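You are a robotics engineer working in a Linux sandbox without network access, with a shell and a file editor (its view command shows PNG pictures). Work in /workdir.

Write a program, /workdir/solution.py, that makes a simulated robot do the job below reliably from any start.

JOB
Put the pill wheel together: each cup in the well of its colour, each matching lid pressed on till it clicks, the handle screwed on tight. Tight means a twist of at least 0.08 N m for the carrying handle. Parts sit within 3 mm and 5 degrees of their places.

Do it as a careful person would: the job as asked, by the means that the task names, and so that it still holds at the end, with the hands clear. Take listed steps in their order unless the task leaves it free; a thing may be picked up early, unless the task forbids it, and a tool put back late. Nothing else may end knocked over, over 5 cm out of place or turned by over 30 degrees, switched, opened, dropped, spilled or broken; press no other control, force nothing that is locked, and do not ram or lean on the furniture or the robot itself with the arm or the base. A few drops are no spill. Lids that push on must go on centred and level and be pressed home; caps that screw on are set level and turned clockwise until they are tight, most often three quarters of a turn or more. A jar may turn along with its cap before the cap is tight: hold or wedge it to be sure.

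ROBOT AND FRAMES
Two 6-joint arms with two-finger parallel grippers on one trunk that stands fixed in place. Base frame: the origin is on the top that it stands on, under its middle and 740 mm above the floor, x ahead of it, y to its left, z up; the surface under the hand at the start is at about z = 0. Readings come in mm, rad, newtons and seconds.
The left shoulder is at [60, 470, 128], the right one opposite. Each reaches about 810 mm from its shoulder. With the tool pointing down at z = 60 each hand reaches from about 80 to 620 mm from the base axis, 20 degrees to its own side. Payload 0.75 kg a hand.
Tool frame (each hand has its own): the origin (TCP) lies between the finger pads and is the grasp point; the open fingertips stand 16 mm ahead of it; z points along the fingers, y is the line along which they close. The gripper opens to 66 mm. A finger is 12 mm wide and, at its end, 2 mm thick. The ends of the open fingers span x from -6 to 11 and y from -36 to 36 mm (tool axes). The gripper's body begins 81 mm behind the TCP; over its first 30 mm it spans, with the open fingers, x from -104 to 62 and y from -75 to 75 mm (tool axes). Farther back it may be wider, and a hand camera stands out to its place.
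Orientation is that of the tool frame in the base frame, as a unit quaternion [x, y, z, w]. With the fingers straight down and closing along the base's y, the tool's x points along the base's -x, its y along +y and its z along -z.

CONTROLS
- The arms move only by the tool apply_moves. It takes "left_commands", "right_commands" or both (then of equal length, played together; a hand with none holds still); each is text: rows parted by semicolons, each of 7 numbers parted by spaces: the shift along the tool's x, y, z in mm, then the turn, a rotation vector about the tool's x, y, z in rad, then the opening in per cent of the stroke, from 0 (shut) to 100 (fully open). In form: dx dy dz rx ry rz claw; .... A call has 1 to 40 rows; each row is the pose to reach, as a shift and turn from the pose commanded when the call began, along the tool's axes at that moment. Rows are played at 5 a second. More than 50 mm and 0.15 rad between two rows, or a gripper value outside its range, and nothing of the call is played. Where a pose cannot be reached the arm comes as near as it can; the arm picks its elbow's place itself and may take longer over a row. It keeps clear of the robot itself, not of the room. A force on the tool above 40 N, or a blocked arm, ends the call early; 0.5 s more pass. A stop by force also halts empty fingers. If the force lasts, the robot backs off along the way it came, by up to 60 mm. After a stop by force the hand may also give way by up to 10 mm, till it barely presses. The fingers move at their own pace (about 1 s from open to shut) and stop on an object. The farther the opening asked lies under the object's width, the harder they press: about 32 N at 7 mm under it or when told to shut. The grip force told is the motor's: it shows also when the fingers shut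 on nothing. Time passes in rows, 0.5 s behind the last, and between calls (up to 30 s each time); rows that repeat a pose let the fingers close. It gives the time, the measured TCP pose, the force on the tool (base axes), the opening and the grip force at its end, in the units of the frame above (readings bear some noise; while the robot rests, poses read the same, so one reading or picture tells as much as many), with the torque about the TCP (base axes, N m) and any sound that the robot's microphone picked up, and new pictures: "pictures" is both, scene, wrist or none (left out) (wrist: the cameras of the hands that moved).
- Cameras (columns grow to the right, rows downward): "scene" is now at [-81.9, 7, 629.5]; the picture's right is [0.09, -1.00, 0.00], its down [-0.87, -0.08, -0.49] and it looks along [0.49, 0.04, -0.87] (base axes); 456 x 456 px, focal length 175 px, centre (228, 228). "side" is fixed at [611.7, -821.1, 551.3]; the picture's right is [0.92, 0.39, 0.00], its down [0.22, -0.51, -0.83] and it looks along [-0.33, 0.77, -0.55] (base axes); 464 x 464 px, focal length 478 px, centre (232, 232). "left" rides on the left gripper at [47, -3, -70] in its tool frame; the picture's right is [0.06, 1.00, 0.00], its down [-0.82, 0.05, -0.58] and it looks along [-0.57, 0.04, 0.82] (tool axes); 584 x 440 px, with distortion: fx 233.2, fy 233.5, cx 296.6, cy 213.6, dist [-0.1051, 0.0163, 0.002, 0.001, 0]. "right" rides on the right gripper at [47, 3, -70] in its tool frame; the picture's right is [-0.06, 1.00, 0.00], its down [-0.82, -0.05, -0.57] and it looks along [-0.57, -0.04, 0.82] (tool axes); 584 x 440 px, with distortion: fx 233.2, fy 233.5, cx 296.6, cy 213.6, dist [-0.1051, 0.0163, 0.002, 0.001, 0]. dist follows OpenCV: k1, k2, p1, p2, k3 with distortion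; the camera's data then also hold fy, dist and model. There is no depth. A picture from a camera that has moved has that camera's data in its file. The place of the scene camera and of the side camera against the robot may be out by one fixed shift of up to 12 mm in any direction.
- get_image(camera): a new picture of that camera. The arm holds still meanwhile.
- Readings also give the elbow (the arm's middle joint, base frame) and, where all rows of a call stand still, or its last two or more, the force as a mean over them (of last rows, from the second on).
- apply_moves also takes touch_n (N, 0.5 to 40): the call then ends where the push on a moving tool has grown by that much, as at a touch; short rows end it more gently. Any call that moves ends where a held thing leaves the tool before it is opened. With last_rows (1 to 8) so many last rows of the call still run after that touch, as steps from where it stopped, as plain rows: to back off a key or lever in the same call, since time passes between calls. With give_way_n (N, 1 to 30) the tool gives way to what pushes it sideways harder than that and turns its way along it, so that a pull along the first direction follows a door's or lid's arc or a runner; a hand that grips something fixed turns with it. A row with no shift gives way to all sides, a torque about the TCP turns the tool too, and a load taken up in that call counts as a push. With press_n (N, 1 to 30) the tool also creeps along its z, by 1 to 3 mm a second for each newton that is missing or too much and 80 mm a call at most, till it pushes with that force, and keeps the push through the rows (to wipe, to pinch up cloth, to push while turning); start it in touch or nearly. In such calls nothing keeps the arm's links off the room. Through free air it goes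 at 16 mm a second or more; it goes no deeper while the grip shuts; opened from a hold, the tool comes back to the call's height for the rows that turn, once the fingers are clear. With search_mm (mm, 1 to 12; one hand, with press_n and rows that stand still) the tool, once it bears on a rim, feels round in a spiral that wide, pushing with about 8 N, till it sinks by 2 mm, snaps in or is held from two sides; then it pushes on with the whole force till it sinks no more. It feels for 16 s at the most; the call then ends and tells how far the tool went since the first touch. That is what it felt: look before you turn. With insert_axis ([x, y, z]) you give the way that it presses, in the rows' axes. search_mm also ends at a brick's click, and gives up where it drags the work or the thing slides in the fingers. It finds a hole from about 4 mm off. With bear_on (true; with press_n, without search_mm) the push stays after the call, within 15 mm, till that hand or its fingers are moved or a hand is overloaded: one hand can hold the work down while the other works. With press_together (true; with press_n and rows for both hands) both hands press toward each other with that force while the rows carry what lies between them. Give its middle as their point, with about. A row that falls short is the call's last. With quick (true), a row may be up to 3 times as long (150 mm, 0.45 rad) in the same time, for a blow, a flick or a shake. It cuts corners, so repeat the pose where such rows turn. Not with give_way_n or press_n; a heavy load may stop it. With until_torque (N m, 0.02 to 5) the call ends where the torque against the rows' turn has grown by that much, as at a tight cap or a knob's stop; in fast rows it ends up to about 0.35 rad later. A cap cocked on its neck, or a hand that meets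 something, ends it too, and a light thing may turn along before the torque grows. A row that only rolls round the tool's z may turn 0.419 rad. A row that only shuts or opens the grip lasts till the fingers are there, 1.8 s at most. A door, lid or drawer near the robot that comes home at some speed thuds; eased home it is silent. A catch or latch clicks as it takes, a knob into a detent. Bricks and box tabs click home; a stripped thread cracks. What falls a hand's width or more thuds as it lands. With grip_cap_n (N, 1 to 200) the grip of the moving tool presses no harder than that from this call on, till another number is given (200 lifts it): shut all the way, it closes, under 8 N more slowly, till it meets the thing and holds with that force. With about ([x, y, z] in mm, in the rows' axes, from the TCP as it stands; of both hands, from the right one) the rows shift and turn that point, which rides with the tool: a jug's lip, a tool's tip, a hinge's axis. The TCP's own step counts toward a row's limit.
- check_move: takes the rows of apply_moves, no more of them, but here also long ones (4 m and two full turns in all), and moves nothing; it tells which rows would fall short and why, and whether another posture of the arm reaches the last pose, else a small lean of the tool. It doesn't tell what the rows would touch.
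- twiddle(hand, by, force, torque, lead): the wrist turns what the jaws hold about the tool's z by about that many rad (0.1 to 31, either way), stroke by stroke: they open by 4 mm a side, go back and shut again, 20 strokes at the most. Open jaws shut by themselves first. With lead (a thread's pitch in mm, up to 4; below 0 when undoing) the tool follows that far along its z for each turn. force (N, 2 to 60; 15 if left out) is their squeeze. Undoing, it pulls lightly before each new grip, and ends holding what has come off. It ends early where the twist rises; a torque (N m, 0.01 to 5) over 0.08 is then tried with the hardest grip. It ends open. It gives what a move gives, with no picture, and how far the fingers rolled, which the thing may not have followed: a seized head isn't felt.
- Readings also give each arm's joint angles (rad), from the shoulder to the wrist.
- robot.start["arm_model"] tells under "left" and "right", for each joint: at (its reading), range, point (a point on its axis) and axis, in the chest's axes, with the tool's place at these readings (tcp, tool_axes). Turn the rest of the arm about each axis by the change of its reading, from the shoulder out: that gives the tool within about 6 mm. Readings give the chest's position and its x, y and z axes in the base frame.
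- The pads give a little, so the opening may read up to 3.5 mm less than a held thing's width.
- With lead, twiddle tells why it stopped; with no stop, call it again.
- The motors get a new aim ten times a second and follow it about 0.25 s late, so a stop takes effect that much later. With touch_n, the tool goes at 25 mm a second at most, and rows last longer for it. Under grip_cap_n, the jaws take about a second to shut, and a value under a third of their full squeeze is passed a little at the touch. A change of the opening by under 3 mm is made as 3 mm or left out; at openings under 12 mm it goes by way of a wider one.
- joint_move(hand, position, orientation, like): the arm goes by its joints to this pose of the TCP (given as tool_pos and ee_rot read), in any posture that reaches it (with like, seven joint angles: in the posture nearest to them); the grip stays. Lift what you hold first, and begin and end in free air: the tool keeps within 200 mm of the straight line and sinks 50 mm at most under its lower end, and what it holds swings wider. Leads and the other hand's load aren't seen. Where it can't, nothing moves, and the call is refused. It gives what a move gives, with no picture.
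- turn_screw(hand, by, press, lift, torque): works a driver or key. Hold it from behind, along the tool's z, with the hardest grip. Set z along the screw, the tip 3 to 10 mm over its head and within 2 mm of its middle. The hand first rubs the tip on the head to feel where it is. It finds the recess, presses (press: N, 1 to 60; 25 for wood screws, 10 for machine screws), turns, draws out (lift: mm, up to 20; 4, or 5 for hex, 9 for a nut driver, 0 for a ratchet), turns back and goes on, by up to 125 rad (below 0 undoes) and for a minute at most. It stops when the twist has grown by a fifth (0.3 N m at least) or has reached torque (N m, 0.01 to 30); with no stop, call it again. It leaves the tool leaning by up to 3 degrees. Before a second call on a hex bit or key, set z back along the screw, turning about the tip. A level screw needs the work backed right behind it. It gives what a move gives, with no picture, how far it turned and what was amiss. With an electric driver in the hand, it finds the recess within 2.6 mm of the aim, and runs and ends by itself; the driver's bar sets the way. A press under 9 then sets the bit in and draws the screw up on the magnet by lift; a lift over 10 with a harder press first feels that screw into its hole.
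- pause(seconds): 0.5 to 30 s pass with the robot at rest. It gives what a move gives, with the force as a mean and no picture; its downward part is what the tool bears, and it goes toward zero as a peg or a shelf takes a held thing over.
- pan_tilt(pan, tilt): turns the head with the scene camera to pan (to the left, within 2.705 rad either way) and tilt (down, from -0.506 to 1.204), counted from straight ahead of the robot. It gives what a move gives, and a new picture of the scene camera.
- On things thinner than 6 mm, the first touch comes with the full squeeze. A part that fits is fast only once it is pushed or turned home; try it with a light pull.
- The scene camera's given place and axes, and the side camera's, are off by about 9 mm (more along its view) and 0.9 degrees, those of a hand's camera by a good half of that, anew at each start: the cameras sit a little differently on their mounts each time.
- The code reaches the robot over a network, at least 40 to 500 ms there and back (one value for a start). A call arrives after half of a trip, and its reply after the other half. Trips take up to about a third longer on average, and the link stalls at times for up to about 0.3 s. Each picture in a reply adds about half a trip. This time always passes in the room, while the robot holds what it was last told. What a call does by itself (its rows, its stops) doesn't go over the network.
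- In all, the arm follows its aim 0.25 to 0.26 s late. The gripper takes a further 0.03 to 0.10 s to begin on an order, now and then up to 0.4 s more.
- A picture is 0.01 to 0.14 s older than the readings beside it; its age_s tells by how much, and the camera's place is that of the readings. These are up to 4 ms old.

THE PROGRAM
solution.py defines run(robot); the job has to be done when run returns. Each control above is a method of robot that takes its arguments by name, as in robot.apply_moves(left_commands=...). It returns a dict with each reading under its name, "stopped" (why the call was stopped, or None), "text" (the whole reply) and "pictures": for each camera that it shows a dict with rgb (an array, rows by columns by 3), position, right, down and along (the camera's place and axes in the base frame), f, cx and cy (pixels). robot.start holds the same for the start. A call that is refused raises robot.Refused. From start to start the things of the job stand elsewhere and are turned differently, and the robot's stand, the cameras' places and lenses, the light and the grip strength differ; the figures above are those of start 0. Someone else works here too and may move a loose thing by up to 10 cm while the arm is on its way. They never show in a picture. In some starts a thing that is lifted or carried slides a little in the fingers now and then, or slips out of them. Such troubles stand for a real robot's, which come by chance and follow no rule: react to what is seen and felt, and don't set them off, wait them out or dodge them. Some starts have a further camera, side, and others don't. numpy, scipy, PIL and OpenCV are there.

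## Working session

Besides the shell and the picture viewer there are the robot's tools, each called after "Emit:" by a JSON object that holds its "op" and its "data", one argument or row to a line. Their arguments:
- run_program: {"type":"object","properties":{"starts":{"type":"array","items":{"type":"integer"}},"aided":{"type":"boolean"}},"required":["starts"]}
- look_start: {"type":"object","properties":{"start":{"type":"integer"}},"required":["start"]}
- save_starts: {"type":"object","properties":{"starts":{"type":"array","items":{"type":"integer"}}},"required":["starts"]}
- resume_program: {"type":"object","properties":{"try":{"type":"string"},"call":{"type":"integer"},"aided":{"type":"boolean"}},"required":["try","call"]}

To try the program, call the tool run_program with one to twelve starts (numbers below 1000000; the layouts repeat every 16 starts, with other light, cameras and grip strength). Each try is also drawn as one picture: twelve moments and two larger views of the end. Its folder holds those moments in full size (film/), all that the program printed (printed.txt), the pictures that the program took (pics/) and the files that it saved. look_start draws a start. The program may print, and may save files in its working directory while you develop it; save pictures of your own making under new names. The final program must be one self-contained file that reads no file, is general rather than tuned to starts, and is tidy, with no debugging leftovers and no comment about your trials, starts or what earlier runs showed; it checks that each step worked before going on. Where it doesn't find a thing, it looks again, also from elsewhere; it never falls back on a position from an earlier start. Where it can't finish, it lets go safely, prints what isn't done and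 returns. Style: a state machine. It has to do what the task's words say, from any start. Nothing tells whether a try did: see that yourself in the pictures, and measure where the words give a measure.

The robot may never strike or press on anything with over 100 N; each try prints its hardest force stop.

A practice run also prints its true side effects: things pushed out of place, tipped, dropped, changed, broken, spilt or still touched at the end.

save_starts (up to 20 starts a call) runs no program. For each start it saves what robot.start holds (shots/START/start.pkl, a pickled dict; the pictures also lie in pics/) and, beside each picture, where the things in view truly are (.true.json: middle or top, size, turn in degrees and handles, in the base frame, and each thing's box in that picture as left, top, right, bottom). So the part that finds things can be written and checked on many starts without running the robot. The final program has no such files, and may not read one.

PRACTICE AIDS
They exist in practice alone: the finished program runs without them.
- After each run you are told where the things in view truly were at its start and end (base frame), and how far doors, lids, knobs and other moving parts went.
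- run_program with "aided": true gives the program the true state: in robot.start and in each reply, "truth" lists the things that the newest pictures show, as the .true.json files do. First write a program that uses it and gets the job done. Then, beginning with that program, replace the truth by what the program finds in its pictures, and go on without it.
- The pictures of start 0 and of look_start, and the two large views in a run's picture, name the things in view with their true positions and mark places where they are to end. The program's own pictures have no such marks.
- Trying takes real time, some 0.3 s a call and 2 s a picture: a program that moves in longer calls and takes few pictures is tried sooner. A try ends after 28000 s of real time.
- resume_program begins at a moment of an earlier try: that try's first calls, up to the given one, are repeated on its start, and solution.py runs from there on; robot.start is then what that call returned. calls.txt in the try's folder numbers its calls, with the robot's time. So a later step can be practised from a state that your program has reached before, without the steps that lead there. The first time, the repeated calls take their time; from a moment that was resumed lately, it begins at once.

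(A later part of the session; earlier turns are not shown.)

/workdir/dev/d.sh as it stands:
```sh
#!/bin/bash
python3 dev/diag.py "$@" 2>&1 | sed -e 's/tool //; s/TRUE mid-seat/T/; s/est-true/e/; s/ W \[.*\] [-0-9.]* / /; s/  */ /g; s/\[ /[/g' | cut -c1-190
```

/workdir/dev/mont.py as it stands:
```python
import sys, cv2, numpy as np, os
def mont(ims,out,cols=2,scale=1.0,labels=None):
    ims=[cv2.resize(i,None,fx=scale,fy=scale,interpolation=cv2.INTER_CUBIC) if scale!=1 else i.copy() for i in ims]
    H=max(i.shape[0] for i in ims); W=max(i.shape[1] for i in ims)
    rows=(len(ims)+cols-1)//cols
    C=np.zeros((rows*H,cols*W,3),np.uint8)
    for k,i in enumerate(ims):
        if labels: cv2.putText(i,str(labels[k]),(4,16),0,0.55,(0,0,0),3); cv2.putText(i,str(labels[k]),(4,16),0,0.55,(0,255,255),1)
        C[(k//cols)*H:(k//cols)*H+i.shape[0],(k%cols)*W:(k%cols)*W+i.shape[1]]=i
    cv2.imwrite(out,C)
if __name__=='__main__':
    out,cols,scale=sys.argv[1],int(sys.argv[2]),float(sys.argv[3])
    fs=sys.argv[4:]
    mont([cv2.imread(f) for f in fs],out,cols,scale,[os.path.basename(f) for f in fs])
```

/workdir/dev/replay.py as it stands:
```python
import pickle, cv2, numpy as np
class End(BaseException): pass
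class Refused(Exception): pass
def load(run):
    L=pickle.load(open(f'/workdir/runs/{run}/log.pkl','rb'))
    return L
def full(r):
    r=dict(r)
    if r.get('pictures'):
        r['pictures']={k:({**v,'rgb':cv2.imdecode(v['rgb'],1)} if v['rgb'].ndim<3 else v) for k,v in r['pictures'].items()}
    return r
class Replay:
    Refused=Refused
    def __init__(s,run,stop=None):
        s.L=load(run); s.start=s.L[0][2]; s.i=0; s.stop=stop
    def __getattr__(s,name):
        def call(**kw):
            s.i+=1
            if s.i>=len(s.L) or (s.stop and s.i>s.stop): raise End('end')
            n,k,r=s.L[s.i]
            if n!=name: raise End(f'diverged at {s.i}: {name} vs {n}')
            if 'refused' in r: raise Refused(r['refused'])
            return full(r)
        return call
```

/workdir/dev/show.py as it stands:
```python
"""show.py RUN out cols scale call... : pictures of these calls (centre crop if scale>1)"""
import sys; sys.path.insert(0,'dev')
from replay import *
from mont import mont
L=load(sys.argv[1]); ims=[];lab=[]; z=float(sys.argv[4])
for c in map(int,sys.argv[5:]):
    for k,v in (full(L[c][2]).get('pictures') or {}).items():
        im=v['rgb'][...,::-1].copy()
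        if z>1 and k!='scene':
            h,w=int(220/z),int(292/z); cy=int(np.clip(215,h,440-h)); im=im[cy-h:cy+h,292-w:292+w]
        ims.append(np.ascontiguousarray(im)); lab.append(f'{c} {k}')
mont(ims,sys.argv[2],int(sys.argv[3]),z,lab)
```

Emit:
{"op": "run_program", "data": {
  "starts": [39,40,41,42,43,44,45,46,47,48],
  "aided": true
}}

```text
start 39: the program ran to its end; ended at 1071 s after 434 calls; force stops 0; side effects: none; picture: runs/019_start39/film.png
truly, at the start (base frame, mm): pill wheel middle [238.0, 64.0, 11.0], turned -101.0 degrees; pill cup middle [73.0, 275.0, 20.0], turned 169.0 degrees; pill cup middle [318.0, 243.0, 20.0], turned 134.0 degrees; pill cup middle [327.0, 350.0, 20.0], turned 128.0 degrees; pill cup middle [195.0, 231.0, 20.0], turned 27.0 degrees; pill cup middle [458.0, 107.0, 20.0], turned 1.0 degrees; pill cup middle [486.0, 255.0, 20.0], turned -115.0 degrees; pill cup middle [316.0, 418.0, 20.0], turned -1.0 degrees; pill cup lid middle [579.0, -304.0, 7.0], turned 159.0 degrees; pill cup lid middle [398.0, -307.0, 7.0], turned -3.0 degrees; pill cup lid middle [428.0, -3.0, 7.0], turned 139.0 degrees; pill cup lid middle [192.0, -129.0, 7.0], turned 57.0 degrees; pill cup lid middle [274.0, -114.0, 7.0], turned -119.0 degrees; pill cup lid middle [422.0, -139.0, 7.0], turned 109.0 degrees; pill cup lid middle [83.0, -261.0, 7.0], turned -89.0 degrees; carrying handle middle [487.0, -247.0, 16.0], turned -131.0 degrees
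truly, at the end (base frame, mm): pill wheel middle [237.0, 64.0, 11.0], turned -101.0 degrees; pill cup middle [172.0, 76.0, 29.0], turned 175.0 degrees; pill cup middle [207.0, 123.0, 29.0], turned 79.0 degrees; pill cup middle [265.0, 125.0, 29.0], turned 132.0 degrees; pill cup middle [302.0, 81.0, 29.0], turned 34.0 degrees; pill cup middle [291.0, 25.0, 29.0], turned -39.0 degrees; pill cup middle [240.0, -2.0, 29.0], turned -156.0 degrees; pill cup middle [187.0, 22.0, 29.0], turned -11.0 degrees; pill cup lid middle [579.0, -304.0, 7.0], turned 159.0 degrees; pill cup lid middle [207.0, 123.0, 47.0], turned -163.0 degrees; pill cup lid middle [265.0, 125.0, 47.0], turned 159.0 degrees; pill cup lid middle [302.0, 81.0, 47.0], turned -118.0 degrees; pill cup lid middle [291.0, 25.0, 47.0], turned -10.0 degrees; pill cup lid middle [240.0, -2.0, 47.0], turned 99.0 degrees; pill cup lid middle [187.0, 22.0, 47.0], turned -9.0 degrees; carrying handle middle [237.0, 64.0, 49.0], turned 176.0 degrees
Not done: red lid
calls 435 cpu 48 {'prepare': 1, 'calibrate': 1, 'survey': 8, 'approach': 23, 'grasp': 16, 'lift': 16, 'deliver': 14, 'insert': 14, 'release': 13, 'inspect': 3, 'press': 6, 'carry_to_spot': 2, 'set_down': 2, 'start_thread': 1, 'screw': 4, 'next_stroke': 3, 'regrip': 3, 'tighten': 1, 'leave_handle': 1, 'finish': 1}

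start 40: the program ran to its end; ended at 1035 s after 447 calls; force stops 0; side effects: none; picture: runs/019_start40/film.png
truly, at the start (base frame, mm): pill wheel middle [410.0, 39.0, 11.0], turned -178.0 degrees; pill cup middle [508.0, 350.0, 20.0], turned -62.0 degrees; pill cup middle [217.0, -85.0, 20.0], turned 98.0 degrees; pill cup middle [248.0, 287.0, 20.0], turned -63.0 degrees; pill cup middle [241.0, 395.0, 20.0], turned -164.0 degrees; pill cup middle [141.0, 184.0, 20.0], turned -177.0 degrees; pill cup middle [417.0, 318.0, 20.0], turned 49.0 degrees; pill cup middle [335.0, 406.0, 20.0], turned -28.0 degrees; pill cup lid middle [446.0, -382.0, 7.0], turned 49.0 degrees; pill cup lid middle [335.0, -274.0, 7.0], turned 41.0 degrees; pill cup lid middle [464.0, -313.0, 7.0], turned -180.0 degrees; pill cup lid middle [121.0, -333.0, 7.0], turned -58.0 degrees; pill cup lid middle [315.0, -387.0, 7.0], turned -160.0 degrees; pill cup lid middle [507.0, -144.0, 7.0], turned 76.0 degrees; pill cup lid middle [257.0, -9.0, 7.0], turned -101.0 degrees; carrying handle middle [82.0, -109.0, 16.0], turned 131.0 degrees
truly, at the end (base frame, mm): pill wheel middle [402.0, 49.0, 11.0], turned 178.0 degrees; pill cup middle [405.0, 114.0, 29.0], turned -94.0 degrees; pill cup middle [456.0, 88.0, 29.0], turned 127.0 degrees; pill cup middle [466.0, 31.0, 29.0], turned 73.0 degrees; pill cup middle [429.0, -12.0, 29.0], turned 58.0 degrees; pill cup middle [372.0, -9.0, 29.0], turned 174.0 degrees; pill cup middle [338.0, 36.0, 29.0], turned 11.0 degrees; pill cup middle [352.0, 91.0, 29.0], turned -136.0 degrees; pill cup lid middle [405.0, 114.0, 47.0], turned 139.0 degrees; pill cup lid middle [456.0, 88.0, 47.0], turned -157.0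 degrees; pill cup lid middle [466.0, 31.0, 47.0], turned 103.0 degrees; pill cup lid middle [429.0, -12.0, 47.0], turned 60.0 degrees; pill cup lid middle [372.0, -9.0, 47.0], turned -117.0 degrees; pill cup lid middle [338.0, 36.0, 47.0], turned 74.0 degrees; pill cup lid middle [352.0, 91.0, 47.0], turned -148.0 degrees; carrying handle middle [402.0, 49.0, 49.0], turned 106.0 degrees
The pill wheel is put together.
calls 448 cpu 45 {'prepare': 1, 'calibrate': 1, 'survey': 2, 'approach': 18, 'grasp': 18, 'lift': 17, 'deliver': 15, 'insert': 15, 'release': 14, 'inspect': 3, 'back_off': 1, 'carry_to_spot': 2, 'set_down': 2, 'press': 7, 'start_thread': 1, 'screw': 5, 'next_stroke': 4, 'regrip': 4, 'tighten': 1, 'leave_handle': 1, 'finish': 1}

start 41: the program ran to its end; ended at 888 s after 427 calls; force stops 0; side effects: none; picture: runs/019_start41/film.png
truly, at the start (base frame, mm): pill wheel middle [262.0, -33.0, 11.0], turned -89.0 degrees; pill cup middle [117.0, 125.0, 20.0], turned -68.0 degrees; pill cup middle [410.0, -89.0, 20.0], turned 145.0 degrees; pill cup middle [30.0, 160.0, 20.0], turned 142.0 degrees; pill cup middle [431.0, 219.0, 20.0], turned 15.0 degrees; pill cup middle [261.0, 184.0, 20.0], turned 140.0 degrees; pill cup middle [414.0, 28.0, 20.0], turned -154.0 degrees; pill cup middle [226.0, 404.0, 20.0], turned 157.0 degrees; pill cup lid middle [446.0, -290.0, 7.0], turned 152.0 degrees; pill cup lid middle [452.0, -401.0, 7.0], turned -53.0 degrees; pill cup lid middle [261.0, -433.0, 7.0], turned 59.0 degrees; pill cup lid middle [142.0, -288.0, 7.0], turned -141.0 degrees; pill cup lid middle [247.0, -339.0, 7.0], turned 72.0 degrees; pill cup lid middle [414.0, -168.0, 7.0], turned -99.0 degrees; pill cup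 lid middle [85.0, -184.0, 7.0], turned -74.0 degrees; carrying handle middle [227.0, -222.0, 16.0], turned -176.0 degrees
truly, at the end (base frame, mm): pill wheel middle [265.0, -33.0, 11.0], turned -89.0 degrees; pill cup middle [199.0, -34.0, 29.0], turned -66.0 degrees; pill cup middle [222.0, 18.0, 29.0], turned 177.0 degrees; pill cup middle [279.0, 32.0, 29.0], turned -157.0 degrees; pill cup middle [324.0, -4.0, 29.0], turned -14.0 degrees; pill cup middle [326.0, -60.0, 29.0], turned -98.0 degrees; pill cup middle [282.0, -97.0, 29.0], turned -151.0 degrees; pill cup middle [225.0, -86.0, 29.0], turned -68.0 degrees; pill cup lid middle [199.0, -34.0, 47.0], turned 169.0 degrees; pill cup lid middle [222.0, 18.0, 47.0], turned -36.0 degrees; pill cup lid middle [279.0, 32.0, 47.0], turned -123.0 degrees; pill cup lid middle [324.0, -4.0, 47.0], turned -154.0 degrees; pill cup lid middle [326.0, -60.0, 47.0], turned 73.0 degrees; pill cup lid middle [282.0, -97.0, 47.0], turned -128.0 degrees; pill cup lid middle [225.0, -86.0, 47.0], turned -13.0 degrees; carrying handle middle [265.0, -33.0, 49.0], turned -32.0 degrees
The pill wheel is put together.
calls 428 cpu 39 {'prepare': 1, 'calibrate': 1, 'survey': 2, 'approach': 17, 'grasp': 17, 'lift': 16, 'deliver': 15, 'insert': 15, 'release': 14, 'inspect': 3, 'press': 7, 'back_off': 1, 'carry_to_spot': 1, 'set_down': 1, 'start_thread': 1, 'screw': 4, 'next_stroke': 3, 'regrip': 3, 'tighten': 1, 'leave_handle': 1, 'finish': 1}

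start 42: the program ran to its end; ended at 909 s after 442 calls; force stops 0; side effects: none; picture: runs/019_start42/film.png
truly, at the start (base frame, mm): pill wheel middle [249.0, -30.0, 11.0], turned -97.0 degrees; pill cup middle [154.0, 138.0, 20.0], turned -42.0 degrees; pill cup middle [432.0, -95.0, 20.0], turned -179.0 degrees; pill cup middle [298.0, 194.0, 20.0], turned 151.0 degrees; pill cup middle [340.0, 306.0, 20.0], turned 128.0 degrees; pill cup middle [153.0, 332.0, 20.0], turned 117.0 degrees; pill cup middle [90.0, 15.0, 20.0], turned 139.0 degrees; pill cup middle [419.0, 107.0, 20.0], turned -158.0 degrees; pill cup lid middle [209.0, -310.0, 7.0], turned -56.0 degrees; pill cup lid middle [420.0, -385.0, 7.0], turned 94.0 degrees; pill cup lid middle [309.0, -484.0, 7.0], turned -90.0 degrees; pill cup lid middle [247.0, -218.0, 7.0], turned 22.0 degrees; pill cup lid middle [436.0, -190.0, 7.0], turned -32.0 degrees; pill cup lid middle [446.0, 30.0, 7.0], turned 135.0 degrees; pill cup lid middle [207.0, -428.0, 7.0], turned -155.0 degrees; carrying handle middle [365.0, -291.0, 16.0], turned -128.0 degrees
truly, at the end (base frame, mm): pill wheel middle [252.0, -33.0, 11.0], turned -95.0 degrees; pill cup middle [186.0, -27.0, 29.0], turned -48.0 degrees; pill cup middle [215.0, 23.0, 29.0], turned -156.0 degrees; pill cup middle [272.0, 30.0, 29.0], turned 156.0 degrees; pill cup middle [314.0, -11.0, 29.0], turned 93.0 degrees; pill cup middle [308.0, -67.0, 29.0], turned -123.0 degrees; pill cup middle [260.0, -99.0, 29.0], turned 134.0 degrees; pill cup middle [206.0, -80.0, 29.0], turned -164.0 degrees; pill cup lid middle [186.0, -27.0, 47.0], turned 29.0 degrees; pill cup lid middle [215.0, 23.0, 47.0], turned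 118.0 degrees; pill cup lid middle [272.0, 30.0, 47.0], turned -111.0 degrees; pill cup lid middle [314.0, -11.0, 47.0], turned -14.0 degrees; pill cup lid middle [308.0, -67.0, 47.0], turned 98.0 degrees; pill cup lid middle [260.0, -99.0, 47.0], turned 126.0 degrees; pill cup lid middle [206.0, -80.0, 47.0], turned -40.0 degrees; carrying handle middle [252.0, -33.0, 49.0], turned 47.0 degrees
The pill wheel is put together.
calls 443 cpu 36 {'prepare': 1, 'calibrate': 1, 'survey': 1, 'approach': 16, 'grasp': 16, 'lift': 16, 'deliver': 15, 'insert': 15, 'release': 14, 'inspect': 3, 'press': 7, 'tamp': 1, 'carry_to_spot': 1, 'set_down': 1, 'start_thread': 1, 'screw': 4, 'next_stroke': 3, 'regrip': 3, 'tighten': 1, 'leave_handle': 1, 'finish': 1}

start 43: the program ran to its end; ended at 839 s after 395 calls; force stops 0; side effects: none; picture: runs/019_start43/film.png
truly, at the start (base frame, mm): pill wheel middle [228.0, -22.0, 11.0], turned -96.0 degrees; pill cup middle [440.0, 27.0, 20.0], turned -58.0 degrees; pill cup middle [300.0, 326.0, 20.0], turned 76.0 degrees; pill cup middle [65.0, 282.0, 20.0], turned -124.0 degrees; pill cup middle [171.0, 160.0, 20.0], turned -78.0 degrees; pill cup middle [238.0, 391.0, 20.0], turned -58.0 degrees; pill cup middle [497.0, 114.0, 20.0], turned -70.0 degrees; pill cup middle [336.0, 224.0, 20.0], turned -26.0 degrees; pill cup lid middle [510.0, -286.0, 7.0], turned -180.0 degrees; pill cup lid middle [331.0, -259.0, 7.0], turned 3.0 degrees; pill cup lid middle [272.0, -413.0, 7.0], turned -2.0 degrees; pill cup lid middle [209.0, -209.0, 7.0], turned 6.0 degrees; pill cup lid middle [152.0, -312.0, 7.0], turned 147.0 degrees; pill cup lid middle [564.0, -372.0, 7.0], turned -38.0 degrees; pill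 cup lid middle [358.0, -359.0, 7.0], turned 13.0 degrees; carrying handle middle [446.0, -106.0, 16.0], turned -27.0 degrees
truly, at the end (base frame, mm): pill wheel middle [281.0, -43.0, 11.0], turned -115.0 degrees; pill cup middle [221.0, -15.0, 29.0], turned -98.0 degrees; pill cup middle [266.0, 22.0, 29.0], turned -10.0 degrees; pill cup middle [323.0, 9.0, 29.0], turned -73.0 degrees; pill cup middle [348.0, -43.0, 29.0], turned -89.0 degrees; pill cup middle [323.0, -95.0, 29.0], turned 61.0 degrees; pill cup middle [267.0, -107.0, 29.0], turned -141.0 degrees; pill cup middle [222.0, -71.0, 29.0], turned -96.0 degrees; pill cup lid middle [221.0, -15.0, 47.0], turned -54.0 degrees; pill cup lid middle [266.0, 22.0, 47.0], turned -7.0 degrees; pill cup lid middle [323.0, 9.0, 47.0], turned -57.0 degrees; pill cup lid middle [348.0, -43.0, 47.0], turned -64.0 degrees; pill cup lid middle [323.0, -95.0, 47.0], turned -162.0 degrees; pill cup lid middle [267.0, -107.0, 47.0], turned -2.0 degrees; pill cup lid middle [222.0, -71.0, 47.0], turned 123.0 degrees; carrying handle middle [281.0, -43.0, 49.0], turned 30.0 degrees
The pill wheel is put together.
calls 396 cpu 36 {'prepare': 1, 'calibrate': 1, 'survey': 1, 'approach': 16, 'grasp': 16, 'lift': 16, 'deliver': 15, 'insert': 15, 'release': 14, 'inspect': 3, 'press': 7, 'carry_to_spot': 1, 'set_down': 1, 'start_thread': 1, 'screw': 4, 'next_stroke': 3, 'regrip': 3, 'tighten': 1, 'leave_handle': 1, 'finish': 1}

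start 44: the program ran to its end; ended at 925 s after 443 calls; force stops 0; side effects: none; picture: runs/019_start44/film.png
truly, at the start (base frame, mm): pill wheel middle [310.0, 7.0, 11.0], turned -92.0 degrees; pill cup middle [464.0, -136.0, 20.0], turned -111.0 degrees; pill cup middle [308.0, 443.0, 20.0], turned 24.0 degrees; pill cup middle [176.0, 323.0, 20.0], turned -174.0 degrees; pill cup middle [360.0, 218.0, 20.0], turned -70.0 degrees; pill cup middle [487.0, 256.0, 20.0], turned 91.0 degrees; pill cup middle [44.0, 166.0, 20.0], turned 88.0 degrees; pill cup middle [423.0, 160.0, 20.0], turned 164.0 degrees; pill cup lid middle [39.0, -244.0, 7.0], turned -85.0 degrees; pill cup lid middle [130.0, -255.0, 7.0], turned -90.0 degrees; pill cup lid middle [488.0, 51.0, 7.0], turned -34.0 degrees; pill cup lid middle [419.0, -401.0, 7.0], turned -154.0 degrees; pill cup lid middle [258.0, -262.0, 7.0], turned -105.0 degrees; pill cup lid middle [383.0, -315.0, 7.0], turned -113.0 degrees; pill cup lid middle [206.0, -159.0, 7.0], turned -169.0 degrees; carrying handle middle [353.0, -176.0, 16.0], turned 114.0 degrees
truly, at the end (base frame, mm): pill wheel middle [309.0, 2.0, 11.0], turned -97.0 degrees; pill cup middle [243.0, 10.0, 29.0], turned -88.0 degrees; pill cup middle [274.0, 58.0, 29.0], turned -61.0 degrees; pill cup middle [332.0, 63.0, 29.0], turned -137.0 degrees; pill cup middle [371.0, 23.0, 29.0], turned -96.0 degrees; pill cup middle [365.0, -34.0, 29.0], turned 31.0 degrees; pill cup middle [315.0, -64.0, 29.0], turned -69.0 degrees; pill cup middle [262.0, -44.0, 29.0], turned -99.0 degrees; pill cup lid middle [243.0, 10.0, 47.0], turned -107.0 degrees; pill cup lid middle [274.0, 58.0, 47.0], turned 52.0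 degrees; pill cup lid middle [332.0, 63.0, 47.0], turned -11.0 degrees; pill cup lid middle [371.0, 23.0, 47.0], turned 106.0 degrees; pill cup lid middle [365.0, -34.0, 47.0], turned 8.0 degrees; pill cup lid middle [315.0, -64.0, 47.0], turned -121.0 degrees; pill cup lid middle [262.0, -44.0, 47.0], turned 109.0 degrees; carrying handle middle [309.0, 2.0, 49.0], turned 51.0 degrees
The pill wheel is put together.
calls 444 cpu 42 {'prepare': 1, 'calibrate': 1, 'survey': 4, 'approach': 16, 'grasp': 16, 'lift': 16, 'deliver': 15, 'insert': 15, 'release': 14, 'inspect': 3, 'press': 7, 'tamp': 1, 'carry_to_spot': 1, 'set_down': 1, 'start_thread': 1, 'screw': 4, 'next_stroke': 3, 'regrip': 6, 'tighten': 1, 'leave_handle': 1, 'finish': 1}

start 45: the program ran to its end; ended at 858 s after 439 calls; force stops 0; side effects: none; picture: runs/019_start45/film.png
truly, at the start (base frame, mm): pill wheel middle [289.0, -109.0, 11.0], turned -89.0 degrees; pill cup middle [126.0, 31.0, 20.0], turned -170.0 degrees; pill cup middle [322.0, 76.0, 20.0], turned -119.0 degrees; pill cup middle [305.0, 349.0, 20.0], turned 19.0 degrees; pill cup middle [320.0, 232.0, 20.0], turned 10.0 degrees; pill cup middle [451.0, 14.0, 20.0], turned 13.0 degrees; pill cup middle [215.0, 278.0, 20.0], turned -177.0 degrees; pill cup middle [253.0, 75.0, 20.0], turned -161.0 degrees; pill cup lid middle [186.0, -276.0, 7.0], turned -75.0 degrees; pill cup lid middle [463.0, -284.0, 7.0], turned -156.0 degrees; pill cup lid middle [173.0, -389.0, 7.0], turned -41.0 degrees; pill cup lid middle [496.0, -486.0, 7.0], turned 117.0 degrees; pill cup lid middle [535.0, -410.0, 7.0], turned 148.0 degrees; pill cup lid middle [376.0, -416.0, 7.0], turned -65.0 degrees; pill cup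 lid middle [322.0, -260.0, 7.0], turned 15.0 degrees; carrying handle middle [473.0, -132.0, 16.0], turned 119.0 degrees
truly, at the end (base frame, mm): pill wheel middle [289.0, -116.0, 11.0], turned -89.0 degrees; pill cup middle [223.0, -116.0, 29.0], turned 175.0 degrees; pill cup middle [248.0, -65.0, 29.0], turned -165.0 degrees; pill cup middle [303.0, -51.0, 29.0], turned 122.0 degrees; pill cup middle [348.0, -87.0, 29.0], turned -126.0 degrees; pill cup middle [349.0, -144.0, 29.0], turned 14.0 degrees; pill cup middle [305.0, -181.0, 29.0], turned 124.0 degrees; pill cup middle [249.0, -168.0, 29.0], turned -100.0 degrees; pill cup lid middle [223.0, -116.0, 47.0], turned -89.0 degrees; pill cup lid middle [248.0, -65.0, 47.0], turned -170.0 degrees; pill cup lid middle [303.0, -51.0, 47.0], turned -70.0 degrees; pill cup lid middle [348.0, -87.0, 47.0], turned 120.0 degrees; pill cup lid middle [349.0, -144.0, 47.0], turned -46.0 degrees; pill cup lid middle [305.0, -181.0, 47.0], turned -64.0 degrees; pill cup lid middle [249.0, -168.0, 47.0], turned 76.0 degrees; carrying handle middle [289.0, -116.0, 49.0], turned 174.0 degrees
The pill wheel is put together.
calls 440 cpu 39 {'prepare': 1, 'calibrate': 1, 'survey': 1, 'approach': 17, 'grasp': 17, 'lift': 17, 'deliver': 15, 'insert': 15, 'release': 14, 'carry_to_spot': 2, 'set_down': 2, 'inspect': 3, 'press': 7, 'start_thread': 1, 'screw': 4, 'next_stroke': 3, 'regrip': 3, 'tighten': 1, 'leave_handle': 1, 'finish': 1}

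start 46: the program ran to its end; ended at 929 s after 420 calls; force stops 0; side effects: none; picture: runs/019_start46/film.png
truly, at the start (base frame, mm): pill wheel middle [320.0, 0.0, 11.0], turned -90.0 degrees; pill cup middle [368.0, 168.0, 20.0], turned 148.0 degrees; pill cup middle [430.0, 156.0, 20.0], turned 12.0 degrees; pill cup middle [261.0, 146.0, 20.0], turned 31.0 degrees; pill cup middle [432.0, 312.0, 20.0], turned -114.0 degrees; pill cup middle [111.0, 125.0, 20.0], turned -154.0 degrees; pill cup middle [517.0, 76.0, 20.0], turned 55.0 degrees; pill cup middle [250.0, 295.0, 20.0], turned -35.0 degrees; pill cup lid middle [275.0, -355.0, 7.0], turned 12.0 degrees; pill cup lid middle [295.0, -194.0, 7.0], turned -149.0 degrees; pill cup lid middle [515.0, -213.0, 7.0], turned 132.0 degrees; pill cup lid middle [63.0, -102.0, 7.0], turned -112.0 degrees; pill cup lid middle [211.0, -472.0, 7.0], turned 134.0 degrees; pill cup lid middle [459.0, -318.0, 7.0], turned 143.0 degrees; pill cup lid middle [194.0, -234.0, 7.0], turned 80.0 degrees; carrying handle middle [403.0, -207.0, 16.0], turned -151.0 degrees
truly, at the end (base frame, mm): pill wheel middle [321.0, 0.0, 11.0], turned -108.0 degrees; pill cup middle [259.0, 21.0, 29.0], turned 116.0 degrees; pill cup middle [299.0, 62.0, 29.0], turned -66.0 degrees; pill cup middle [356.0, 57.0, 29.0], turned 57.0 degrees; pill cup middle [387.0, 8.0, 29.0], turned -163.0 degrees; pill cup middle [369.0, -46.0, 29.0], turned -7.0 degrees; pill cup middle [314.0, -66.0, 29.0], turned 36.0 degrees; pill cup middle [267.0, -36.0, 29.0], turned -105.0 degrees; pill cup lid middle [259.0, 21.0, 47.0], turned 9.0 degrees; pill cup lid middle [299.0, 62.0, 47.0], turned 178.0 degrees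; pill cup lid middle [356.0, 57.0, 47.0], turned 115.0 degrees; pill cup lid middle [387.0, 8.0, 47.0], turned -41.0 degrees; pill cup lid middle [369.0, -46.0, 47.0], turned 11.0 degrees; pill cup lid middle [314.0, -66.0, 47.0], turned -130.0 degrees; pill cup lid middle [267.0, -36.0, 47.0], turned 17.0 degrees; carrying handle middle [321.0, 0.0, 49.0], turned 24.0 degrees
The pill wheel is put together.
calls 421 cpu 36 {'prepare': 1, 'calibrate': 1, 'survey': 1, 'approach': 16, 'grasp': 16, 'lift': 16, 'deliver': 15, 'insert': 15, 'release': 14, 'inspect': 3, 'press': 7, 'carry_to_spot': 1, 'set_down': 1, 'start_thread': 1, 'screw': 4, 'next_stroke': 3, 'regrip': 3, 'tighten': 1, 'leave_handle': 1, 'finish': 1}

start 47: the program ran to its end; ended at 899 s after 402 calls; force stops 0; side effects: none; picture: runs/019_start47/film.png
truly, at the start (base frame, mm): pill wheel middle [270.0, 0.0, 11.0], turned -90.0 degrees; pill cup middle [102.0, 70.0, 20.0], turned -21.0 degrees; pill cup middle [430.0, 188.0, 20.0], turned -71.0 degrees; pill cup middle [113.0, 343.0, 20.0], turned -119.0 degrees; pill cup middle [193.0, 372.0, 20.0], turned -132.0 degrees; pill cup middle [231.0, 164.0, 20.0], turned -92.0 degrees; pill cup middle [421.0, 32.0, 20.0], turned -58.0 degrees; pill cup middle [363.0, 337.0, 20.0], turned -167.0 degrees; pill cup lid middle [358.0, -444.0, 7.0], turned 54.0 degrees; pill cup lid middle [59.0, -134.0, 7.0], turned 56.0 degrees; pill cup lid middle [241.0, -263.0, 7.0], turned -117.0 degrees; pill cup lid middle [318.0, -335.0, 7.0], turned 5.0 degrees; pill cup lid middle [98.0, -208.0, 7.0], turned -66.0 degrees; pill cup lid middle [366.0, -211.0, 7.0], turned -20.0 degrees; pill cup lid middle [435.0, -111.0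, 7.0], turned 54.0 degrees; carrying handle middle [213.0, -440.0, 16.0], turned 29.0 degrees
truly, at the end (base frame, mm): pill wheel middle [270.0, 0.0, 11.0], turned -90.0 degrees; pill cup middle [204.0, 0.0, 29.0], turned -8.0 degrees; pill cup middle [229.0, 52.0, 29.0], turned -132.0 degrees; pill cup middle [285.0, 65.0, 29.0], turned -73.0 degrees; pill cup middle [330.0, 29.0, 29.0], turned -161.0 degrees; pill cup middle [330.0, -28.0, 29.0], turned -97.0 degrees; pill cup middle [285.0, -65.0, 29.0], turned -132.0 degrees; pill cup middle [229.0, -51.0, 29.0], turned -149.0 degrees; pill cup lid middle [204.0, 0.0, 47.0], turned 130.0 degrees; pill cup lid middle [59.0, -134.0, 7.0], turned 56.0 degrees; pill cup lid middle [285.0, 65.0, 47.0], turned 33.0 degrees; pill cup lid middle [330.0, 29.0, 47.0], turned -39.0 degrees; pill cup lid middle [330.0, -28.0, 47.0], turned -111.0 degrees; pill cup lid middle [285.0, -65.0, 47.0], turned -49.0 degrees; pill cup lid middle [229.0, -51.0, 47.0], turned 4.0 degrees; carrying handle middle [213.0, -440.0, 16.0], turned 29.0 degrees
Interrupted in grasp: out of reach
Interrupted in grasp: out of reach
Interrupted in grasp: out of reach
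Interrupted in grasp: out of reach
Interrupted in grasp: out of reach
Interrupted in grasp: out of reach
Interrupted in grasp: out of reach
Interrupted in grasp: out of reach
Interrupted in grasp: out of reach
Interrupted in grasp: out of reach
Not done: orange lid, handle
calls 403 cpu 57 {'prepare': 1, 'calibrate': 1, 'survey': 13, 'approach': 23, 'grasp': 23, 'lift': 13, 'deliver': 13, 'insert': 13, 'release': 13, 'inspect': 3, 'press': 6, 'search': 2, 'recover': 10, 'back_off': 10, 'finish': 1}

start 48: the program ran to its end; ended at 717 s after 365 calls; force stops 0; side effects: none; picture: runs/019_start48/film.png
truly, at the start (base frame, mm): pill wheel middle [326.0, -21.0, 11.0], turned 100.0 degrees; pill cup middle [188.0, 184.0, 20.0], turned -118.0 degrees; pill cup middle [309.0, 187.0, 20.0], turned -37.0 degrees; pill cup middle [361.0, 253.0, 20.0], turned 29.0 degrees; pill cup middle [239.0, 414.0, 20.0], turned 25.0 degrees; pill cup middle [303.0, 379.0, 20.0], turned 116.0 degrees; pill cup middle [188.0, 265.0, 20.0], turned -61.0 degrees; pill cup middle [516.0, 275.0, 20.0], turned -74.0 degrees; pill cup lid middle [579.0, -352.0, 7.0], turned 150.0 degrees; pill cup lid middle [144.0, -125.0, 7.0], turned -174.0 degrees; pill cup lid middle [127.0, -333.0, 7.0], turned -3.0 degrees; pill cup lid middle [187.0, -256.0, 7.0], turned -150.0 degrees; pill cup lid middle [555.0, -250.0, 7.0], turned 178.0 degrees; pill cup lid middle [487.0, -164.0, 7.0], turned -168.0 degrees; pill cup lid middle [119.0, -194.0, 7.0], turned -10.0 degrees; carrying handle middle [366.0, -295.0, 16.0], turned -96.0 degrees
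truly, at the end (base frame, mm): pill wheel middle [328.0, -23.0, 11.0], turned 101.0 degrees; pill cup middle [394.0, -10.0, 29.0], turned -102.0 degrees; pill cup middle [379.0, -66.0, 29.0], turned 123.0 degrees; pill cup middle [325.0, -89.0, 29.0], turned -133.0 degrees; pill cup middle [275.0, -62.0, 29.0], turned -33.0 degrees; pill cup middle [265.0, -6.0, 29.0], turned 61.0 degrees; pill cup middle [302.0, 38.0, 29.0], turned -115.0 degrees; pill cup middle [360.0, 35.0, 29.0], turned -21.0 degrees; pill cup lid middle [394.0, -10.0, 47.0], turned 177.0 degrees; pill cup lid middle [379.0, -66.0, 47.0], turned 151.0 degrees; pill cup lid middle [325.0, -89.0, 47.0], turned -67.0 degrees; pill cup lid middle [275.0, -62.0, 47.0], turned -65.0 degrees; pill cup lid middle [265.0, -6.0, 47.0], turned -141.0 degrees; pill cup lid middle [302.0, 38.0, 47.0], turned -173.0 degrees; pill cup lid middle [360.0, 35.0, 47.0], turned 61.0 degrees; carrying handle middle [366.0, -295.0, 16.0], turned -96.0 degrees
Not done: handle
calls 366 cpu 36 {'prepare': 1, 'calibrate': 1, 'survey': 4, 'approach': 15, 'grasp': 14, 'lift': 14, 'deliver': 14, 'insert': 14, 'release': 14, 'inspect': 3, 'press': 7, 'search': 2, 'finish': 1}
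```

```bash
cd /workdir && grep -n "red lid" runs/019_start39/trace.txt; echo; grep -n "handle" runs/019_start48/trace.txt; echo; grep -n "orange lid\|handle" runs/019_start47/trace.txt | head -20;  grep -n "handle" runs/019_start47/trace.txt; grep -B3 -A1 tamp runs/019_start4[24]/trace.txt; grep handle runs/019_start44/trace.txt
```

```text
46:155 t350 inspect red lid left
47:157 t357 approach red lid left
48:159 t366 survey red lid right
49:161 t372 approach red lid right
50:162 t377 survey red lid right
51:164 t383 approach red lid right
52:165 t388 survey red lid right
53:167 t394 approach red lid right
54:168 t399 survey red lid right

96:329 t596 inspect handle left
97:332 t610 approach handle right
98:333 t614 survey handle right
99:335 t620 search handle right
100:347 t657 survey handle right
101:349 t661 search handle right
102:361 t698 survey handle right

54:189 t405 search orange lid right
55:202 t453 survey orange lid right
56:204 t457 search orange lid right
57:216 t500 survey orange lid right
93:325 t708 inspect handle right
94:328 t723 approach handle left
95:330 t733 grasp handle right
96:331 t735 recover handle right
97:331 t735 back_off handle right
98:333 t739 survey handle right
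99:336 t744 approach handle right
100:337 t748 grasp handle right
101:338 t750 recover handle right
102:338 t750 back_off handle right
103:340 t754 survey handle right
104:343 t759 approach handle right
105:344 t763 grasp handle right
106:345 t765 recover handle right
107:345 t765 back_off handle right
108:347 t769 survey handle right
93:325 t708 inspect handle right
94:328 t723 approach handle left
95:330 t733 grasp handle right
96:331 t735 recover handle right
97:331 t735 back_off handle right
98:333 t739 survey handle right
99:336 t744 approach handle right
100:337 t748 grasp handle right
101:338 t750 recover handle right
102:338 t750 back_off handle right
103:340 t754 survey handle right
104:343 t759 approach handle right
105:344 t763 grasp handle right
106:345 t765 recover handle right
107:345 t765 back_off handle right
108:347 t769 survey handle right
109:350 t774 approach handle right
110:351 t778 grasp handle right
111:352 t780 recover handle right
112:352 t780 back_off handle right
113:354 t784 survey handle right
114:357 t789 approach handle right
115:358 t793 grasp handle right
116:359 t795 recover handle right
117:359 t795 back_off handle right
118:361 t799 survey handle right
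119:364 t804 approach handle right
120:365 t809 grasp handle right
121:366 t811 recover handle right
122:366 t811 back_off handle right
123:368 t814 survey handle right
124:371 t819 approach handle right
125:372 t824 grasp handle right
126:373 t826 recover handle right
127:373 t826 back_off handle right
128:375 t830 survey handle right
129:378 t835 approach handle right
130:379 t840 grasp handle right
131:380 t842 recover handle right
132:380 t842 back_off handle right
133:382 t845 survey handle right
134:385 t850 approach handle right
135:386 t855 grasp handle right
136:387 t857 recover handle right
137:387 t857 back_off handle right
138:389 t860 survey handle right
139:392 t866 approach handle right
140:393 t870 grasp handle right
141:395 t874 recover handle right
142:395 t874 back_off handle right
143:397 t877 survey handle right
runs/019_start42/trace.txt-292 t571 insert blue lid right
runs/019_start42/trace.txt-301 t582 press blue lid right
runs/019_start42/trace.txt-312 t594 release blue lid right
runs/019_start42/trace.txt:314 t598 tamp blue lid right
runs/019_start42/trace.txt-328 t617 approach purple lid right
--
runs/019_start44/trace.txt-240 t472 insert green lid right
runs/019_start44/trace.txt-250 t486 press green lid right
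runs/019_start44/trace.txt-261 t498 release green lid right
runs/019_start44/trace.txt:263 t502 tamp green lid right
runs/019_start44/trace.txt-280 t524 approach teal lid right
351 t637 inspect handle right
354 t651 approach handle left
356 t661 grasp handle right
360 t668 lift handle right
361 t671 carry_to_spot handle right
363 t681 set_down handle right
372 t696 approach handle right
373 t700 grasp handle right
377 t708 lift handle right
378 t710 deliver handle right
379 t714 insert handle right
390 t727 start_thread handle right
390 t727 screw handle right
395 t748 next_stroke handle right
398 t752 regrip handle right
401 t767 survey handle right
404 t779 regrip handle right
405 t785 survey handle left
407 t792 regrip handle left
408 t798 survey handle left
410 t805 regrip handle left
413 t816 screw handle left
416 t833 next_stroke handle left
419 t838 regrip handle left
423 t856 screw handle left
426 t873 next_stroke handle left
429 t878 regrip handle left
433 t896 screw handle left
436 t906 tighten handle left
437 t907 leave_handle handle left
```

```bash
cd /workdir && (dev/d.sh 019_start39 155 170 > /tmp/a.txt & dev/d.sh 019_start48 330 345 > /tmp/b.txt; wait); cat /tmp/a.txt /tmp/b.txt; python3 dev/show.py 019_start39 dev/a.png 3 1 158 160 161; python3 dev/show.py 019_start48 dev/b.png 3 1 12 332 334;  python3 dev/show.py 019_start47 dev/c.png 3 1 12 191 329
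```

```text
155 l n 5 [254.9 41.2 146.6] F [2.1 -5.3 0.9] op 66.0 
 fit wheel r12 sup 0.82 n 299 step [-0.5 0.7 0.4] [-0.0 -0.0 -0.2]
156 l n17 [268.1 71.4 151.4] F [1.8 -4.8 0.3] op 66.0 
 fit wheel r12 sup 0.83 n 347 step [-0.6 0.3 0.3] [-0.2 0.1 -0.1]
== approach red lid
157 l n21 [356.4 473.9 257.6] F [2.7 -0.6 1.2] op 66.0 
158 r n14 [587.2 -300.5 85.0] F [-6.0 -2.0 -1.4] op 58.0 
 fit part r14 sup 0.94 n 58 step [1.5 -0.6 -4.4] [0.0 -0.0 -0.0]
 fit part r14 sup 0.92 n 57 step [-4.9 -4.4 -4.5] [0.0 -0.0 -0.0]
== survey red lid
159 r n16 [368.8 -476.2 255.0] F [3.8 -0.5 2.4] op 58.0 
== approach red lid
161 r n14 [589.5 -299.7 83.2] F [-6.0 -2.7 -1.2] op 58.0 
 fit part r14 sup 0.90 n 57 step [1.6 -0.6 -4.7] [0.0 -0.0 -0.0]
 fit part r14 sup 0.90 n 57 step [-5.0 -4.1 -4.7] [0.0 -0.0 -0.0]
== survey red lid
162 r n16 [369.6 -477.4 256.3] F [3.6 0.2 1.3] op 58.0 
== approach red lid
164 r n14 [589.2 -299.1 84.2] F [-4.6 -1.2 0.3] op 58.0 
 fit part r14 sup 0.94 n 59 step [1.6 -0.7 -4.7] [-0.0 -0.0 -0.0]
 fit part r14 sup 0.94 n 59 step [-4.6 -4.6 -4.6] [0.0 -0.0 -0.0]
== survey red lid
165 r n16 [368.4 -477.5 255.1] F [4.2 -0.5 1.2] op 58.0 
== approach red lid
167 r n14 [590.5 -299.7 82.6] F [-6.6 -2.3 -0.7] op 58.0 
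 fit part r14 sup 0.91 n 58 step [1.5 -0.7 -4.7] [0.0 -0.0 -0.0]
 fit part r14 sup 0.91 n 58 step [-5.0 -4.6 -4.7] [0.0 -0.0 -0.0]
== survey red lid
168 r n16 [367.8 -477.6 257.2] F [2.8 -0.4 2.5] op 58.0 
== approach orange lid
170 r n11 [423.5 -296.4 79.6] F [-4.0 -2.4 -0.8] op 58.0 
 fit part r14 sup 1.00 n 60 step [0.1 -0.3 -1.6] [-0.0 0.0 0.0]
 fit part r14 sup 1.00 n 60 step [-2.0 -1.9 -1.6] [0.0 -0.0 0.0]
== grasp orange lid
End('end')
330 r n18 [347.5 -3.5 148.3] F [-2.4 -5.0 -0.7] op 65.8 
 fit wheel r12 sup 0.84 n 293 step [0.3 -0.0 0.4] [-0.0 0.1 0.0]
331 r n17 [312.4 -5.1 153.3] F [3.5 5.6 -0.3] op 65.8 
 fit wheel r12 sup 0.81 n 334 step [-0.0 -0.0 0.3] [-0.4 -0.2 -0.3]
== approach handle
332 r n16 [385.4 -255.4 86.5] F [0.6 1.1 1.6] op 57.9 
 fit part r14 sup 0.48 n 49 step [-1.1 3.2 10.9] [-6.8 -0.1 -0.0]
 fit part r14 sup 0.48 n 49 step [-1.1 3.2 10.9] [-6.8 -0.1 -0.0]
== survey handle
333 r n19 [357.5 -464.5 256.5] F [2.8 0.0 1.3] op 57.9 
== search handle
338 l n 8 [241.5 392.2 196.2] F [2.8 -0.6 1.9] op 65.8 
339 l n11 [483.1 397.9 193.5] F [-4.1 0.4 -0.7] op 65.8 
340 l n17 [228.6 107.6 196.0] F [2.4 -3.6 0.5] op 65.8 
341 l n12 [477.9 112.8 195.7] F [-5.5 4.5 -2.2] op 65.8 
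342 l n19 [360.1 472.2 252.3] F [4.4 -0.5 1.5] op 65.8 
343 r n16 [231.2 -108.3 193.9] F [-1.8 -3.0 -1.4] op 65.8 
344 r n11 [476.5 -115.5 197.7] F [-5.4 -3.7 -2.6] op 65.8 
345 r n16 [241.9 -389.7 196.9] F [1.4 1.6 1.9] op 65.8 
End('end')
```

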